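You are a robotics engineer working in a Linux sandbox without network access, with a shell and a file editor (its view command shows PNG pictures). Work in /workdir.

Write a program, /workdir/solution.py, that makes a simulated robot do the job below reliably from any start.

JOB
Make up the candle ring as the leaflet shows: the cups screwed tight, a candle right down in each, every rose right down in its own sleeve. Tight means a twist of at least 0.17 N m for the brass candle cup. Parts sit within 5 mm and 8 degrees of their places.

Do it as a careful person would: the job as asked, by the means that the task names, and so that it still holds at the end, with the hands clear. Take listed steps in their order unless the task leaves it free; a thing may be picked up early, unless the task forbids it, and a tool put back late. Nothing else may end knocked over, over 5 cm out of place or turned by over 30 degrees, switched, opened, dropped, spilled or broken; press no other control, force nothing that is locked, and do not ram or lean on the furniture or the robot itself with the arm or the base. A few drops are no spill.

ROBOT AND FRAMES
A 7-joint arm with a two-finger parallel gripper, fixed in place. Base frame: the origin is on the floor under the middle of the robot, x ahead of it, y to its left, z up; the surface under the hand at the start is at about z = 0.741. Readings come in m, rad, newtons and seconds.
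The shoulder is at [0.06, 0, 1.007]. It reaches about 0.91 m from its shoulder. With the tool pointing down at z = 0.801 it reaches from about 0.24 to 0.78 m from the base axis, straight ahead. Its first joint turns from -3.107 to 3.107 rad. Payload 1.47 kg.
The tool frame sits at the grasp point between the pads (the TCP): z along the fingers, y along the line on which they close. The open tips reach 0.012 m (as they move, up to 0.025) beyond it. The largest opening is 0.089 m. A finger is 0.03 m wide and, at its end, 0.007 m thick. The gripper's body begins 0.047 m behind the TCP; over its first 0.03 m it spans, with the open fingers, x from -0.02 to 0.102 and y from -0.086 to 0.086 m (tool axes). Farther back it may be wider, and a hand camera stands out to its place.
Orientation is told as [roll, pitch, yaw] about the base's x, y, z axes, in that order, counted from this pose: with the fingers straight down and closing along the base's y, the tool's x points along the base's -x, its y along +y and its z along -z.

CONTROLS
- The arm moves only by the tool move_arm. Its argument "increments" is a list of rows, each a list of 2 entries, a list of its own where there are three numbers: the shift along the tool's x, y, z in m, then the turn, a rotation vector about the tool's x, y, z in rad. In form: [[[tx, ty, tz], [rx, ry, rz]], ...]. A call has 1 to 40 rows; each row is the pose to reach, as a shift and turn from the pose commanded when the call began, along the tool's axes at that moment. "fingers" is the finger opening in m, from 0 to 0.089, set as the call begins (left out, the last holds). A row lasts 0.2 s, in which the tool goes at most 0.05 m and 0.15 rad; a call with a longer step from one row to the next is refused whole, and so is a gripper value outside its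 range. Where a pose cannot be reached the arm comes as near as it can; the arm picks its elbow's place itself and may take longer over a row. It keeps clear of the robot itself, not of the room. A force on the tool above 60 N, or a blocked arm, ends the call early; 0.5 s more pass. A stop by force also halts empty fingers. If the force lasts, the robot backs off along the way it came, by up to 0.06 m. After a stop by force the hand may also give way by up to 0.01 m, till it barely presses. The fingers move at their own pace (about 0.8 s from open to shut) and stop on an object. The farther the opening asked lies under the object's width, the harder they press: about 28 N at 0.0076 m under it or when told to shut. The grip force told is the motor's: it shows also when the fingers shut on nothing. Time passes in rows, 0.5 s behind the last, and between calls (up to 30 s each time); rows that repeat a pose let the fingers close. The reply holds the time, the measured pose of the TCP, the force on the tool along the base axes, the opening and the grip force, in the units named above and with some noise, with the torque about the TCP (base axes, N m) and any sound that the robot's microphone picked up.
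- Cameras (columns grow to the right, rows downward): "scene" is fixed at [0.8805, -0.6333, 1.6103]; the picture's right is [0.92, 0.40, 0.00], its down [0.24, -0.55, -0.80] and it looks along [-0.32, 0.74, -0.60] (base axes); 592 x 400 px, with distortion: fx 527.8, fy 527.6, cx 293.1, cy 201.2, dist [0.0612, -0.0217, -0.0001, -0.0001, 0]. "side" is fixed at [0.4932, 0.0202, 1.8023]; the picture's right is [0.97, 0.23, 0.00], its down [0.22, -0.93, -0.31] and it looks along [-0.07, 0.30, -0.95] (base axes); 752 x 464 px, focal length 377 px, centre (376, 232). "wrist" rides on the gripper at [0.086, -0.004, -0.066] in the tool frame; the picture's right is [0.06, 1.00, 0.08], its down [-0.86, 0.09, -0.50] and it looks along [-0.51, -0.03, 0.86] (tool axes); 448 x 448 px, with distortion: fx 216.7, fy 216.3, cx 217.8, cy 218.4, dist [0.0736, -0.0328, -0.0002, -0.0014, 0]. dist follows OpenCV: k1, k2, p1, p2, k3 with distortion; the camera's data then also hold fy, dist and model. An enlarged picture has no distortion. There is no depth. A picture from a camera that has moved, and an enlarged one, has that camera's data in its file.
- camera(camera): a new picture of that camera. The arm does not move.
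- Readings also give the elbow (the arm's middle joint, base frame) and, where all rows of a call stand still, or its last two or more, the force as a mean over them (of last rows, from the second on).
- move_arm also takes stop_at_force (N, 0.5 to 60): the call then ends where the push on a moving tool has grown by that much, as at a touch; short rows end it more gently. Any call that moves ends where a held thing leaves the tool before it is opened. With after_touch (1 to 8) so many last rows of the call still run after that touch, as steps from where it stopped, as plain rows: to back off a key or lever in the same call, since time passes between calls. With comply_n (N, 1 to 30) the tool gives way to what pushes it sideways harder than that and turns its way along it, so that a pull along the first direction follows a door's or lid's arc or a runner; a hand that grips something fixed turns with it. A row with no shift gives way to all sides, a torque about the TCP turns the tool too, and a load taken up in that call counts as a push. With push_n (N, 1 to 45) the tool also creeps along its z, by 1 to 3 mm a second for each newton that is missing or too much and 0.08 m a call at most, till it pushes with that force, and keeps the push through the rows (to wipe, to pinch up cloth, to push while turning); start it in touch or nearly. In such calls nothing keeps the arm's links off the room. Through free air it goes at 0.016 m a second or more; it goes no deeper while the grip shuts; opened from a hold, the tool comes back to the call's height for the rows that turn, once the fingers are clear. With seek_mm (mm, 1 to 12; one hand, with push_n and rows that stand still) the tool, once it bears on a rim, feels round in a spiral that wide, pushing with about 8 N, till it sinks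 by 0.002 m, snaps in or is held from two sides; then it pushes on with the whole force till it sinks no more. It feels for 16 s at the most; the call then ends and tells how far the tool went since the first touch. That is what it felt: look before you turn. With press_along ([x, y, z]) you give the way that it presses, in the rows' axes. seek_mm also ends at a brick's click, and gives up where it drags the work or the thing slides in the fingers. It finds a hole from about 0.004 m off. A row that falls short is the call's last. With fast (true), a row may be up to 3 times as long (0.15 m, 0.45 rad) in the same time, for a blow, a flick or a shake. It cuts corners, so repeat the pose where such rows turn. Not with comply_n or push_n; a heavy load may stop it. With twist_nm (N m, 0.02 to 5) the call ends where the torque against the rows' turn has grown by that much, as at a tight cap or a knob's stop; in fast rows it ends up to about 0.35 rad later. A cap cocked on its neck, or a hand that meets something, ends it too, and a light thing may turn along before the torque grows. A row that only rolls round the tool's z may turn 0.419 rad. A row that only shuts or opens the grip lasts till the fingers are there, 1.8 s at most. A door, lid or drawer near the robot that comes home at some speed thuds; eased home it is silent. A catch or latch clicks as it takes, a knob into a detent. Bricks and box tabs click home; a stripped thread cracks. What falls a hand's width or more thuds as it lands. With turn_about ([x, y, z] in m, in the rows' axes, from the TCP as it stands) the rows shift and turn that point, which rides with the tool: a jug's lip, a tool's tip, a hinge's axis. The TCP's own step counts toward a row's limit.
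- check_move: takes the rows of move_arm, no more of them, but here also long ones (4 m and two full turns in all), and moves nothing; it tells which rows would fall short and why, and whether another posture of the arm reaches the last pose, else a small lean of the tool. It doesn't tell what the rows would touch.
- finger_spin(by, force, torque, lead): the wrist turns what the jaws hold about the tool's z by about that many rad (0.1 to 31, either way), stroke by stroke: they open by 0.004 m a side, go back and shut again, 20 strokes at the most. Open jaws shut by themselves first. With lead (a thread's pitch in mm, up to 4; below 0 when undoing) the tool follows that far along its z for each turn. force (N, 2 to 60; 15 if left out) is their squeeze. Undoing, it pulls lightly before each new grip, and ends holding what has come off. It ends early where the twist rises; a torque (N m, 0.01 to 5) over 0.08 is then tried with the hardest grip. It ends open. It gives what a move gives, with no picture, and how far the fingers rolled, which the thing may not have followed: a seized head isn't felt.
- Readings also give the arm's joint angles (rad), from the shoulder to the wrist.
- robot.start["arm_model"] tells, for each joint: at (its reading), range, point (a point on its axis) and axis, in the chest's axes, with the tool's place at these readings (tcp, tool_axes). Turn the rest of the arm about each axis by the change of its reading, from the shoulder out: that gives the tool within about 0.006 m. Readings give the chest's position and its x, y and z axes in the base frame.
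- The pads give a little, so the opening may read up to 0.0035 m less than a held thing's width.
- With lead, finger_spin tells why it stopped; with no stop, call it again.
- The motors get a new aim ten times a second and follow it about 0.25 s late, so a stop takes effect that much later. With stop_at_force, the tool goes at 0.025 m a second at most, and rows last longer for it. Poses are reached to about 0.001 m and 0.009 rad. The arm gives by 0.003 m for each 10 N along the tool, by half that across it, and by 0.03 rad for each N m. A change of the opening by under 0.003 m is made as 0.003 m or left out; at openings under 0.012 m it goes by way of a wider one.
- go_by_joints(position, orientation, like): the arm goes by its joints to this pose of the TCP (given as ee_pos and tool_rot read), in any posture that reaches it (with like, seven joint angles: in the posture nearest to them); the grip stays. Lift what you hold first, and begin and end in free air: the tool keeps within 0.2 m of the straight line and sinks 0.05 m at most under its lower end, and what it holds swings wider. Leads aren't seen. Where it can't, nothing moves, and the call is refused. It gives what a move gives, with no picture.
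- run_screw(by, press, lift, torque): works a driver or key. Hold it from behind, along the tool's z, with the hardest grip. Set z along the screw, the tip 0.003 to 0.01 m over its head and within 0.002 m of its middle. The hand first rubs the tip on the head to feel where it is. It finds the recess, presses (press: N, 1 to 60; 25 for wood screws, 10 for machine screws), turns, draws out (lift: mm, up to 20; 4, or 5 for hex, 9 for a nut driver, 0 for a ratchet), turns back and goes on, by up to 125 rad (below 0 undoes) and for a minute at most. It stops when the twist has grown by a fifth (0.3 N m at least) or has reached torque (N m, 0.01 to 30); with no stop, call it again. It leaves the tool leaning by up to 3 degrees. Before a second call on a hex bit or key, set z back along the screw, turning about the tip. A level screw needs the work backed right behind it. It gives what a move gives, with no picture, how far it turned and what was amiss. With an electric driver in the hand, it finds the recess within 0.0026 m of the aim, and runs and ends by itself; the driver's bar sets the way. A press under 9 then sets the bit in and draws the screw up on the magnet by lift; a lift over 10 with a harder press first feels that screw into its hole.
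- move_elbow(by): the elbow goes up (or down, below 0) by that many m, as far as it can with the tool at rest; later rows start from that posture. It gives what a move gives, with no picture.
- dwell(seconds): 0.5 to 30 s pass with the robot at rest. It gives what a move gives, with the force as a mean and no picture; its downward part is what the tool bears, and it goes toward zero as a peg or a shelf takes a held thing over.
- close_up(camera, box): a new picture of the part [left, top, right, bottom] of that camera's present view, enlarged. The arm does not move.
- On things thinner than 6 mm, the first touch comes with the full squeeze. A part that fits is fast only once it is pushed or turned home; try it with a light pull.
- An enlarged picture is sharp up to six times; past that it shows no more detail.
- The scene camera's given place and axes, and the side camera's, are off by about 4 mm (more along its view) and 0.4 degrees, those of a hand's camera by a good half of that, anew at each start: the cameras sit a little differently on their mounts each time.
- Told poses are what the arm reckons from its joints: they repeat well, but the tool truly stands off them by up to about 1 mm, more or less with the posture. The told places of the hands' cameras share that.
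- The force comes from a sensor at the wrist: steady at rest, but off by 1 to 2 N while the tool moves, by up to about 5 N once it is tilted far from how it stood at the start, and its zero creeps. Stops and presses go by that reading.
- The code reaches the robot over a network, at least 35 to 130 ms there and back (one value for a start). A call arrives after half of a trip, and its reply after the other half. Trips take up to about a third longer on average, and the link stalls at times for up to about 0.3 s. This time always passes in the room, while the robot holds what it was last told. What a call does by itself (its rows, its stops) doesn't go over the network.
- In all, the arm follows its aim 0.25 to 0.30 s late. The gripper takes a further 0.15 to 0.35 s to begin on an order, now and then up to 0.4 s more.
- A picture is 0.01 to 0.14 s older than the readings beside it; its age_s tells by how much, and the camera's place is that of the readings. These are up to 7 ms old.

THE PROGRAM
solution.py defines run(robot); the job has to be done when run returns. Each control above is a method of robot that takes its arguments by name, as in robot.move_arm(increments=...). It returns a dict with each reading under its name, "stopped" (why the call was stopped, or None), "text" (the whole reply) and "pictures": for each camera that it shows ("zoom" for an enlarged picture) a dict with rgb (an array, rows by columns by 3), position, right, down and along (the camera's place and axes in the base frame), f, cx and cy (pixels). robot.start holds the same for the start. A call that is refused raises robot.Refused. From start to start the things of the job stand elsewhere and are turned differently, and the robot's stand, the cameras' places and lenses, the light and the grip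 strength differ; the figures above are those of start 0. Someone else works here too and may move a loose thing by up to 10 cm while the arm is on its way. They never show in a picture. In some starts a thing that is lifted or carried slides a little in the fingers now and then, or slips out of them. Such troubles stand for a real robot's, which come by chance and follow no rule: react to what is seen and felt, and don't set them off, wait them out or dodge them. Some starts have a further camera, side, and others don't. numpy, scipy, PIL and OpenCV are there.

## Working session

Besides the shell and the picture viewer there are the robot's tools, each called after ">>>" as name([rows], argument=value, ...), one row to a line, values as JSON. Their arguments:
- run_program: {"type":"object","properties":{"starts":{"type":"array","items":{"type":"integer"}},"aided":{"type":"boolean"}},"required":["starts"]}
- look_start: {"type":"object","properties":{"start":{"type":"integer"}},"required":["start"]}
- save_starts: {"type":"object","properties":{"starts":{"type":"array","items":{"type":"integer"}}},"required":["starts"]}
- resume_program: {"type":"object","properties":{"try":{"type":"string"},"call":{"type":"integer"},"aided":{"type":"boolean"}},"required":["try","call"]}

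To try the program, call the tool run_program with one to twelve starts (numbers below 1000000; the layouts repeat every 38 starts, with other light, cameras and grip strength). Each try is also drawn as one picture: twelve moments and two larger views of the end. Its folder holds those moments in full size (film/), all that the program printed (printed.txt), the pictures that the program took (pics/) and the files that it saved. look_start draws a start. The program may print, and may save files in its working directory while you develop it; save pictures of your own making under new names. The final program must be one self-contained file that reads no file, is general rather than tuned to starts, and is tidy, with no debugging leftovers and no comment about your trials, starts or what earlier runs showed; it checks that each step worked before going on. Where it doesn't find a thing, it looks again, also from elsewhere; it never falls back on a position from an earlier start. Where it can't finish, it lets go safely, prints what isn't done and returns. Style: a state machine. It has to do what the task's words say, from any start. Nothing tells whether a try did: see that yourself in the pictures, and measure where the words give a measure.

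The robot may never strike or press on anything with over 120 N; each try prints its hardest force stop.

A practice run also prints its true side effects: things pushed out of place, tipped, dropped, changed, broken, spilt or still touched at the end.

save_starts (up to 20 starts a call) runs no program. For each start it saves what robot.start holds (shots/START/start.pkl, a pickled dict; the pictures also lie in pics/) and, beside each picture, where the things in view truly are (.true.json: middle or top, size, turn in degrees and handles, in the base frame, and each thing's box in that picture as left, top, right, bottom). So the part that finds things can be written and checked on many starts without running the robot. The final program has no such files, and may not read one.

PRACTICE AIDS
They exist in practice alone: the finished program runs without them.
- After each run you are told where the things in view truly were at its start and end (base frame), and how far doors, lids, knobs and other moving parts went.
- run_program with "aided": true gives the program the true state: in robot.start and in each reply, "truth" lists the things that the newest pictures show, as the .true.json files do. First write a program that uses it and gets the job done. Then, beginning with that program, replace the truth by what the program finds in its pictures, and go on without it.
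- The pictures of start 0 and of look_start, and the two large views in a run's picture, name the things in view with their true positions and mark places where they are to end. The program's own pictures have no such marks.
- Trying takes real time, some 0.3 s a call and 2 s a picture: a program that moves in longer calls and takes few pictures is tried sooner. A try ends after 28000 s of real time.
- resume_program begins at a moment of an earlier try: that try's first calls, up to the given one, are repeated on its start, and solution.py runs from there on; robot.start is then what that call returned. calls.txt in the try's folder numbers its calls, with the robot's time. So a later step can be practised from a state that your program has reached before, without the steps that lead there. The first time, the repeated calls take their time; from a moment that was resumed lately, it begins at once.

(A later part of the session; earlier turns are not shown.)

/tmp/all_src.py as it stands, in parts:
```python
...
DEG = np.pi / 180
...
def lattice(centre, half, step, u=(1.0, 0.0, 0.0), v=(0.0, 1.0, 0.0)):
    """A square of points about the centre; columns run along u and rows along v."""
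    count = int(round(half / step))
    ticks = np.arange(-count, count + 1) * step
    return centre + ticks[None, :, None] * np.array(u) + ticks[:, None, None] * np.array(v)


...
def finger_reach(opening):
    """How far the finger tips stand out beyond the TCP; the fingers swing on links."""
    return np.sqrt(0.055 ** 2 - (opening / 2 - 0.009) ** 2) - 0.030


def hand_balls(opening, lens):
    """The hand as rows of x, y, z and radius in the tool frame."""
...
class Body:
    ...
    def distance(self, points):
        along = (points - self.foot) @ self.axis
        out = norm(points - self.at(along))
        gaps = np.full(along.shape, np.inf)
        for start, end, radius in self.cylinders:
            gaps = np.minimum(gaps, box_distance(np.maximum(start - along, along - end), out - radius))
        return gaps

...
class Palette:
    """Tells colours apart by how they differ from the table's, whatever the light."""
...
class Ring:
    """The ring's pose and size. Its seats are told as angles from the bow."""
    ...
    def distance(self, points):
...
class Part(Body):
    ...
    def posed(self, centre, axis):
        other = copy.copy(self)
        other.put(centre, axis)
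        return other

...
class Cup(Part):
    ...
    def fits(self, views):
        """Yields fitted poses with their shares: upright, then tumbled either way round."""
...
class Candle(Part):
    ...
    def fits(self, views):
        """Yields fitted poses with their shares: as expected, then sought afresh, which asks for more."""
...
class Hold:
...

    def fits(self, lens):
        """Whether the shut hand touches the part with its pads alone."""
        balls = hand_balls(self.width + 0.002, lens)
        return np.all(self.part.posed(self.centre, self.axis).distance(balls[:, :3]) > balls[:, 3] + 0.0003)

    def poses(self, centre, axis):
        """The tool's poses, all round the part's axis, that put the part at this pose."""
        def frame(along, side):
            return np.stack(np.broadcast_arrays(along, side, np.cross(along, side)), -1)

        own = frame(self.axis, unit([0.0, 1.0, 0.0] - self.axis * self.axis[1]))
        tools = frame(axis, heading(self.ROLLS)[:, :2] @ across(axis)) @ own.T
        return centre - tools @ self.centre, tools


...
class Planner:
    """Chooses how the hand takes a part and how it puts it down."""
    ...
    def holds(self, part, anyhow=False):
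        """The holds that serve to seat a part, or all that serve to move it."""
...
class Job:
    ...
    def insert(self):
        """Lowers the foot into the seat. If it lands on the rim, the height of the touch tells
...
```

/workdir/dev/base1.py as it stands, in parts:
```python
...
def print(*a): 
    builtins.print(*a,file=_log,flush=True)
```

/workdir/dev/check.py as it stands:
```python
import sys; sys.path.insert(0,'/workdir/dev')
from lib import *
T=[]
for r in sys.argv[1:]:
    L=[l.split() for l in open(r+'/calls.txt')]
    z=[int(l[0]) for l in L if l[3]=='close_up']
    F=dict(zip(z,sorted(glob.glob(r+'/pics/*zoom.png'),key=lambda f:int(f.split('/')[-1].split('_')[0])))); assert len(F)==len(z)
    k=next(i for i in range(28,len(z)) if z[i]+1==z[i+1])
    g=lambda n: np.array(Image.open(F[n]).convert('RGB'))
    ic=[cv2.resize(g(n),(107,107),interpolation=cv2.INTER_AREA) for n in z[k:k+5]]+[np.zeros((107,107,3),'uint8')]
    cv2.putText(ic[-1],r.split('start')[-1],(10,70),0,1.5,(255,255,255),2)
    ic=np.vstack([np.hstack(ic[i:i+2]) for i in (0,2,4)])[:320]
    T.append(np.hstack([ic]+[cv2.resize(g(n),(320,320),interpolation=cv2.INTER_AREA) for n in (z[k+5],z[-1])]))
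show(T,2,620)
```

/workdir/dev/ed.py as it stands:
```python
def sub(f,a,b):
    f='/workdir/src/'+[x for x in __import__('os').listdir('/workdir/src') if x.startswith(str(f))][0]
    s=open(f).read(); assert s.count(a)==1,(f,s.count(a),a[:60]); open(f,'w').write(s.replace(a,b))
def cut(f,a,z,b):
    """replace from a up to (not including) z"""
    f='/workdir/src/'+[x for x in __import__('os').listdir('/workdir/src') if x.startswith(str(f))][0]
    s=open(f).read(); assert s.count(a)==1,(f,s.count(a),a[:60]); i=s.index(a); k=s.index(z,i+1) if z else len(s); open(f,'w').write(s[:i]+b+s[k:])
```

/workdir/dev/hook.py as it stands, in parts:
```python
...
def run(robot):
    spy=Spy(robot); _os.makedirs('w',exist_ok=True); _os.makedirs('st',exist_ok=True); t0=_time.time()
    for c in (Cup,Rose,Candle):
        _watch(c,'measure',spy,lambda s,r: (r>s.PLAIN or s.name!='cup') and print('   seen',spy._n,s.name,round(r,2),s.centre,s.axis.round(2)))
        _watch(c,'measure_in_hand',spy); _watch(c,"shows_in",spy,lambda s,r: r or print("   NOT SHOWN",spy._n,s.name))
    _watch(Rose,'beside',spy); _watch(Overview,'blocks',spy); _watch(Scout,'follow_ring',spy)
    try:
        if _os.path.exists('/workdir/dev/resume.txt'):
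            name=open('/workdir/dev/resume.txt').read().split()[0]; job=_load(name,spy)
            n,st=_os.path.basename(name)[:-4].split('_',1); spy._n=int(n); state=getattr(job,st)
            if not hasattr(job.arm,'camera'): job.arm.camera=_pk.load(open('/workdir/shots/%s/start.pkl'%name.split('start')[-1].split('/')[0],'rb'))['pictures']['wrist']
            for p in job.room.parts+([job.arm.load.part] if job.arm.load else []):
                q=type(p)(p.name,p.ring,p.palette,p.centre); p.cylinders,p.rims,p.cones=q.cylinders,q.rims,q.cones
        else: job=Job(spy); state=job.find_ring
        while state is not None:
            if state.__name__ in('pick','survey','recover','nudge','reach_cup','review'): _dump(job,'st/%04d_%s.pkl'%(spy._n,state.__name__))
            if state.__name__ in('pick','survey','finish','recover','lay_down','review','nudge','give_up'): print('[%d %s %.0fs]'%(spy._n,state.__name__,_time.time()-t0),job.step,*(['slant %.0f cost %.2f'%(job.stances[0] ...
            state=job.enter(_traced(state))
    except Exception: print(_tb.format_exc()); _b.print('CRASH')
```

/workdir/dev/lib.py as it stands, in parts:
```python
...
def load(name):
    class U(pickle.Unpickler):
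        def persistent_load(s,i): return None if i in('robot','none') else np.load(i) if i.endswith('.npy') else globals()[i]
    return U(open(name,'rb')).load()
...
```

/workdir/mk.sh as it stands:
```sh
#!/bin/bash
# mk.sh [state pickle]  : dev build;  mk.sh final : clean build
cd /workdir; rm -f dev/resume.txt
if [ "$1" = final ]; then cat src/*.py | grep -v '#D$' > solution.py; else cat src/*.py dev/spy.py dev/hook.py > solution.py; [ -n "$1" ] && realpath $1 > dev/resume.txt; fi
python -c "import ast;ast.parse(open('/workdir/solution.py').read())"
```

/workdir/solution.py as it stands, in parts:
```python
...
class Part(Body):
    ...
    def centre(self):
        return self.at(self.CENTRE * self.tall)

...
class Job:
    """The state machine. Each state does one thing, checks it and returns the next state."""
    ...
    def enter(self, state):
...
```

View /workdir/v/m.png

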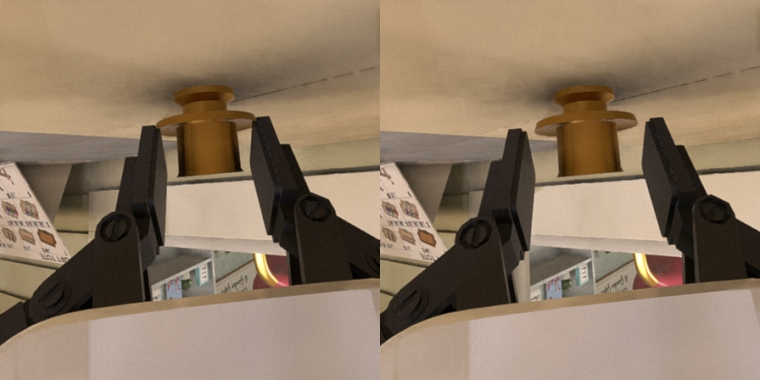

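```bash
cd /workdir && cat > dev/holds.py <<'E'
import sys; sys.path.insert(0,'/workdir/dev')
from lib import *
class A: lens=(np.array([0.086,-0.004,-0.066]),None); room=None
P=Planner(A); out={}
for tall,wide in ((0.9,1.08),(0.97,1.07),(1.05,1.0),(1.15,1.1)):
    r=Ring([0,0,0],0.099*wide,0); r.tall=tall
    for K,n in ((Cup,'cup'),(Rose,'pink rose'),(Candle,'candle')):
        p=K(n,r,Palette([100,100,100]),np.zeros(3))
        for anyhow in (0,1):
            out[tall,n,anyhow]={(round(h.slant/DEG),round(h.cost,2),round(h.width,4)) for h in P.holds(p,anyhow)}
        if n=='cup':
            s=[]
            for h in P.holds(p):
                q=p.posed(h.centre,h.axis); c=np.array([[x,0,finger_reach(h.width)] for x in(-.016,.016)])
                s.append('%d:%.1f'%(round(h.slant/DEG),1000*(((c-q.foot)@q.axis).min()-0.0165*tall)))
            print(tall,*s)
if sys.argv[1]=='a': pickle.dump(out,open('/tmp/h.pkl','wb'))
else:
    old=pickle.load(open('/tmp/h.pkl','rb'))
    print([(k,len(old[k]),len(out[k])) for k in out if old[k]!=out[k]])
E
echo "slant:clearance over flange (mm), before"; python dev/holds.py a
cat > /tmp/e.py <<'E'
import sys; sys.path.insert(0,'/workdir/dev')
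from ed import *
cut('80','    def fits(self, lens)','    def poses(self','''    def fits(self, lens):
        """Whether the shut hand touches the part with the flats of its pads alone, even if it stands a little deep."""
        part, balls = self.part.posed(self.centre, self.axis), hand_balls(self.width + 0.002, lens)
        pad = lattice([0.0, self.width / 2 + 0.001, finger_reach(self.width) - 0.0155], 0.016, 0.002, v=(0.0, 0.0, 1.0))
        return min(part.distance(pad).min(), (part.distance(balls[:, :3]) - balls[:, 3]).min()) > 0.0003

''')
E
python /tmp/e.py; echo after; python dev/holds.py b
```

```text
slant:clearance over flange (mm), before
0.9 0:4.0 10:1.4 -10:1.4 40:-4.6 0:6.8 10:3.9 -10:3.9 20:0.9 -20:0.9 40:-4.0 0:9.5 10:6.3 -10:6.3 20:2.8 -20:2.8 40:-3.5
0.97 0:4.4 10:1.7 -10:1.7 40:-4.1 0:7.3 10:4.4 -10:4.4 20:1.4 -20:1.4 40:-3.4 0:10.2 10:7.1 -10:7.1 20:3.5 -20:3.5
1.05 0:5.1 10:2.5 -10:2.5 0:8.1 10:5.2 -10:5.2 20:2.3 -20:2.3 0:11.1 10:8.0 -10:8.0 20:4.5 -20:4.5 30:1.0
1.15 0:6.4 10:3.7 -10:3.7 20:1.4 -20:1.4 0:9.4 10:6.5 -10:6.5 20:3.5 -20:3.5 30:0.8 0:12.4 10:9.3 -10:9.3 20:5.7 -20:5.7 30:2.2
after
0.9 0:4.0 10:1.4 -10:1.4 0:6.8 10:3.9 -10:3.9 20:0.9 -20:0.9 0:9.5 10:6.3 -10:6.3 20:2.8 -20:2.8
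0.97 0:4.4 10:1.7 -10:1.7 0:7.3 10:4.4 -10:4.4 20:1.4 -20:1.4 0:10.2 10:7.1 -10:7.1 20:3.5 -20:3.5
1.05 0:5.1 10:2.5 -10:2.5 0:8.1 10:5.2 -10:5.2 20:2.3 -20:2.3 0:11.1 10:8.0 -10:8.0 20:4.5 -20:4.5 30:1.0
1.15 0:6.4 10:3.7 -10:3.7 20:1.4 -20:1.4 0:9.4 10:6.5 -10:6.5 20:3.5 -20:3.5 30:0.8 0:12.4 10:9.3 -10:9.3 20:5.7 -20:5.7 30:2.2
[((0.9, 'cup', 0), 16, 13), ((0.9, 'cup', 1), 301, 228), ((0.9, 'pink rose', 1), 318, 310), ((0.97, 'cup', 0), 15, 13), ((0.97, 'cup', 1), 319, 252), ((0.97, 'pink rose', 1), 332, 330), ((1.05, 'cup', 1), 330, 276), ((1.05, 'pink rose', 1), 350, 348), ((1.15, 'cup', 1), 301, 282)]
```

```bash
cd /workdir && ./mk.sh final && cp solution.py old/final_043.py && diff old/final_040.py solution.py
```

```text
1815,1817c1815,1818
<         """Whether the shut hand touches the part with its pads alone."""
<         balls = hand_balls(self.width + 0.002, lens)
<         return np.all(self.part.posed(self.centre, self.axis).distance(balls[:, :3]) > balls[:, 3] + 0.0003)
---
>         """Whether the shut hand touches the part with the flats of its pads alone, even if it stands a little deep."""
>         part, balls = self.part.posed(self.centre, self.axis), hand_balls(self.width + 0.002, lens)
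>         pad = lattice([0.0, self.width / 2 + 0.001, finger_reach(self.width) - 0.0155], 0.016, 0.002, v=(0.0, 0.0, 1.0))
>         return min(part.distance(pad).min(), (part.distance(balls[:, :3]) - balls[:, 3]).min()) > 0.0003
```

>>> run_program(starts=[85])

```text
start 85: the program ran to its end; ended at 1067 s after 697 calls; force stops 0; side effects: none; picture: runs/043_start85/film.png
truly, at the start (base frame, m): vine candle ring middle [0.527, 0.04, 0.776], turned 93.0 degrees; cream taper candle middle [0.712, -0.152, 0.808], turned 155.0 degrees; cream taper candle middle [0.696, -0.225, 0.808], turned 117.0 degrees; cream taper candle middle [0.68, -0.298, 0.808], turned -80.0 degrees; pink rose pick middle [0.362, 0.274, 0.773], turned -5.0 degrees; yellow rose pick middle [0.632, 0.437, 0.773], turned 158.0 degrees; purple rose pick middle [0.35, 0.486, 0.773], turned -179.0 degrees; purple rose pick middle [0.354, 0.39, 0.773], turned 161.0 degrees; yellow rose pick middle [0.421, 0.26, 0.779], turned 168.0 degrees; pink rose pick middle [0.593, 0.259, 0.773], turned 40.0 degrees; brass candle cup middle [0.469, -0.162, 0.759], turned 61.0 degrees; brass candle cup middle [0.451, -0.236, 0.759], turned 47.0 degrees; brass candle cup middle [0.6, -0.499, 0.759], turned -18.0 degrees; rose pick block middle [0.472, 0.333, 0.755], turned -95.0 degrees
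truly, at the end (base frame, m): vine candle ring middle [0.526, 0.038, 0.776], turned 93.0 degrees; cream taper candle middle [0.573, 0.132, 0.867], turned -173.0 degrees; cream taper candle middle [0.42, 0.033, 0.867], turned 148.0 degrees; cream taper candle middle [0.582, -0.05, 0.867], turned -64.0 degrees; pink rose pick middle [0.449, -0.033, 0.82], turned -80.0 degrees; yellow rose pick middle [0.511, -0.065, 0.82], turned -22.0 degrees; purple rose pick middle [0.624, 0.007, 0.82], turned 106.0 degrees; purple rose pick middle [0.621, 0.08, 0.82], turned -124.0 degrees; yellow rose pick middle [0.501, 0.14, 0.82], turned -177.0 degrees; pink rose pick middle [0.442, 0.101, 0.82], turned 116.0 degrees; brass candle cup middle [0.572, 0.131, 0.813], turned -153.0 degrees; brass candle cup middle [0.42, 0.032, 0.813], turned -168.0 degrees; brass candle cup middle [0.582, -0.05, 0.813], turned 7.0 degrees; candle block middle [0.696, -0.225, 0.756], turned -102.0 degrees
A cup is tight at 0.30 N m.
A cup is tight at 0.42 N m.
A cup is tight at 0.43 N m.
The candle ring is made up.
```

```bash
cd /workdir && cp old/final_043.py solution.py && cat > dev/far.py <<'E'


def run(robot):
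    robot.go_by_joints(position=[0.46, -0.1, 1.03], orientation=[0, 0, 0])
    model = robot.start["arm_model"]
    robot.start.update(robot.move_arm(increments=[[[0, 0, 0], [0, 0, 0]]], fingers=0.089))
    robot.start.update(pictures=robot.camera(camera="wrist")["pictures"], arm_model=model)
    job = Job(robot)
    state = job.find_ring
    while state is not None:
        name = state.__name__
        state = job.enter(state)
        if name == "pick" and job.stance is not None:
            h = job.stance.hold
            print("pick", h.part.name, h.part.centre.round(3), "slant", round(h.slant / DEG), "width", round(h.width, 4), job.arm.opening, "detour", job.parking is not None)
        if name in ("lay_down", "nudge"):
            print(name)
        if job.steps and all(s.done for s in job.steps if s.name == "cup"):
            print("cups done")
            break
E
cat dev/far.py >> solution.py
```

```text
(no output)
```

>>> resume_program(try="041_start85", call=350)

```text
start 85: the program ran to its end; ended at 1114 s after 366 calls; force stops 0; side effects: none; picture: runs/044_start85/film.png
truly, at the start (base frame, m): vine candle ring middle [0.527, 0.04, 0.776], turned 93.0 degrees; cream taper candle middle [0.712, -0.152, 0.808], turned 155.0 degrees; cream taper candle middle [0.696, -0.225, 0.808], turned 117.0 degrees; cream taper candle middle [0.68, -0.298, 0.808], turned -80.0 degrees; pink rose pick middle [0.362, 0.274, 0.773], turned -5.0 degrees; yellow rose pick middle [0.632, 0.437, 0.773], turned 158.0 degrees; purple rose pick middle [0.35, 0.486, 0.773], turned -179.0 degrees; purple rose pick middle [0.354, 0.39, 0.773], turned 161.0 degrees; yellow rose pick middle [0.421, 0.26, 0.779], turned 168.0 degrees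; pink rose pick middle [0.593, 0.259, 0.773], turned 40.0 degrees; brass candle cup middle [0.469, -0.162, 0.759], turned 61.0 degrees; brass candle cup middle [0.451, -0.236, 0.759], turned 47.0 degrees; brass candle cup middle [0.6, -0.499, 0.759], turned -18.0 degrees; rose pick block middle [0.472, 0.333, 0.755], turned -95.0 degrees
truly, at the end (base frame, m): vine candle ring middle [0.526, 0.039, 0.776], turned 93.0 degrees; cream taper candle middle [0.712, -0.152, 0.808], turned 155.0 degrees; cream taper candle middle [0.696, -0.225, 0.808], turned 117.0 degrees; cream taper candle middle [0.68, -0.298, 0.808], turned -80.0 degrees; pink rose pick middle [0.362, 0.274, 0.773], turned -5.0 degrees; yellow rose pick middle [0.632, 0.437, 0.773], turned 158.0 degrees; purple rose pick middle [0.35, 0.486, 0.773], turned -179.0 degrees; purple rose pick middle [0.354, 0.39, 0.773], turned 161.0 degrees; yellow rose pick middle [0.421, 0.26, 0.779], turned 168.0 degrees; pink rose pick middle [0.593, 0.259, 0.773], turned 40.0 degrees; brass candle cup middle [0.572, 0.132, 0.813], turned -154.0 degrees; brass candle cup middle [0.42, 0.033, 0.813], turned -168.0 degrees; brass candle cup middle [0.582, -0.049, 0.813], turned -100.0 degrees; candle block middle [0.696, -0.225, 0.756], turned -102.0 degrees; candle ring leaflet middle [0.873, -0.001, 0.87], turned -76.0 degrees; rose pick block middle [0.472, 0.333, 0.755], turned -95.0 degrees
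A cup is tight at 0.29 N m.
A cup is tight at 0.30 N m.
pick cup [ 0.681 -0.543  0.761] slant -30 width 0.0279 0.0279 detour True
lay_down
pick cup [ 0.537 -0.213  0.762] slant 0 width 0.0279 0.0279 detour False
A cup is tight at 0.34 N m.
cups done
```

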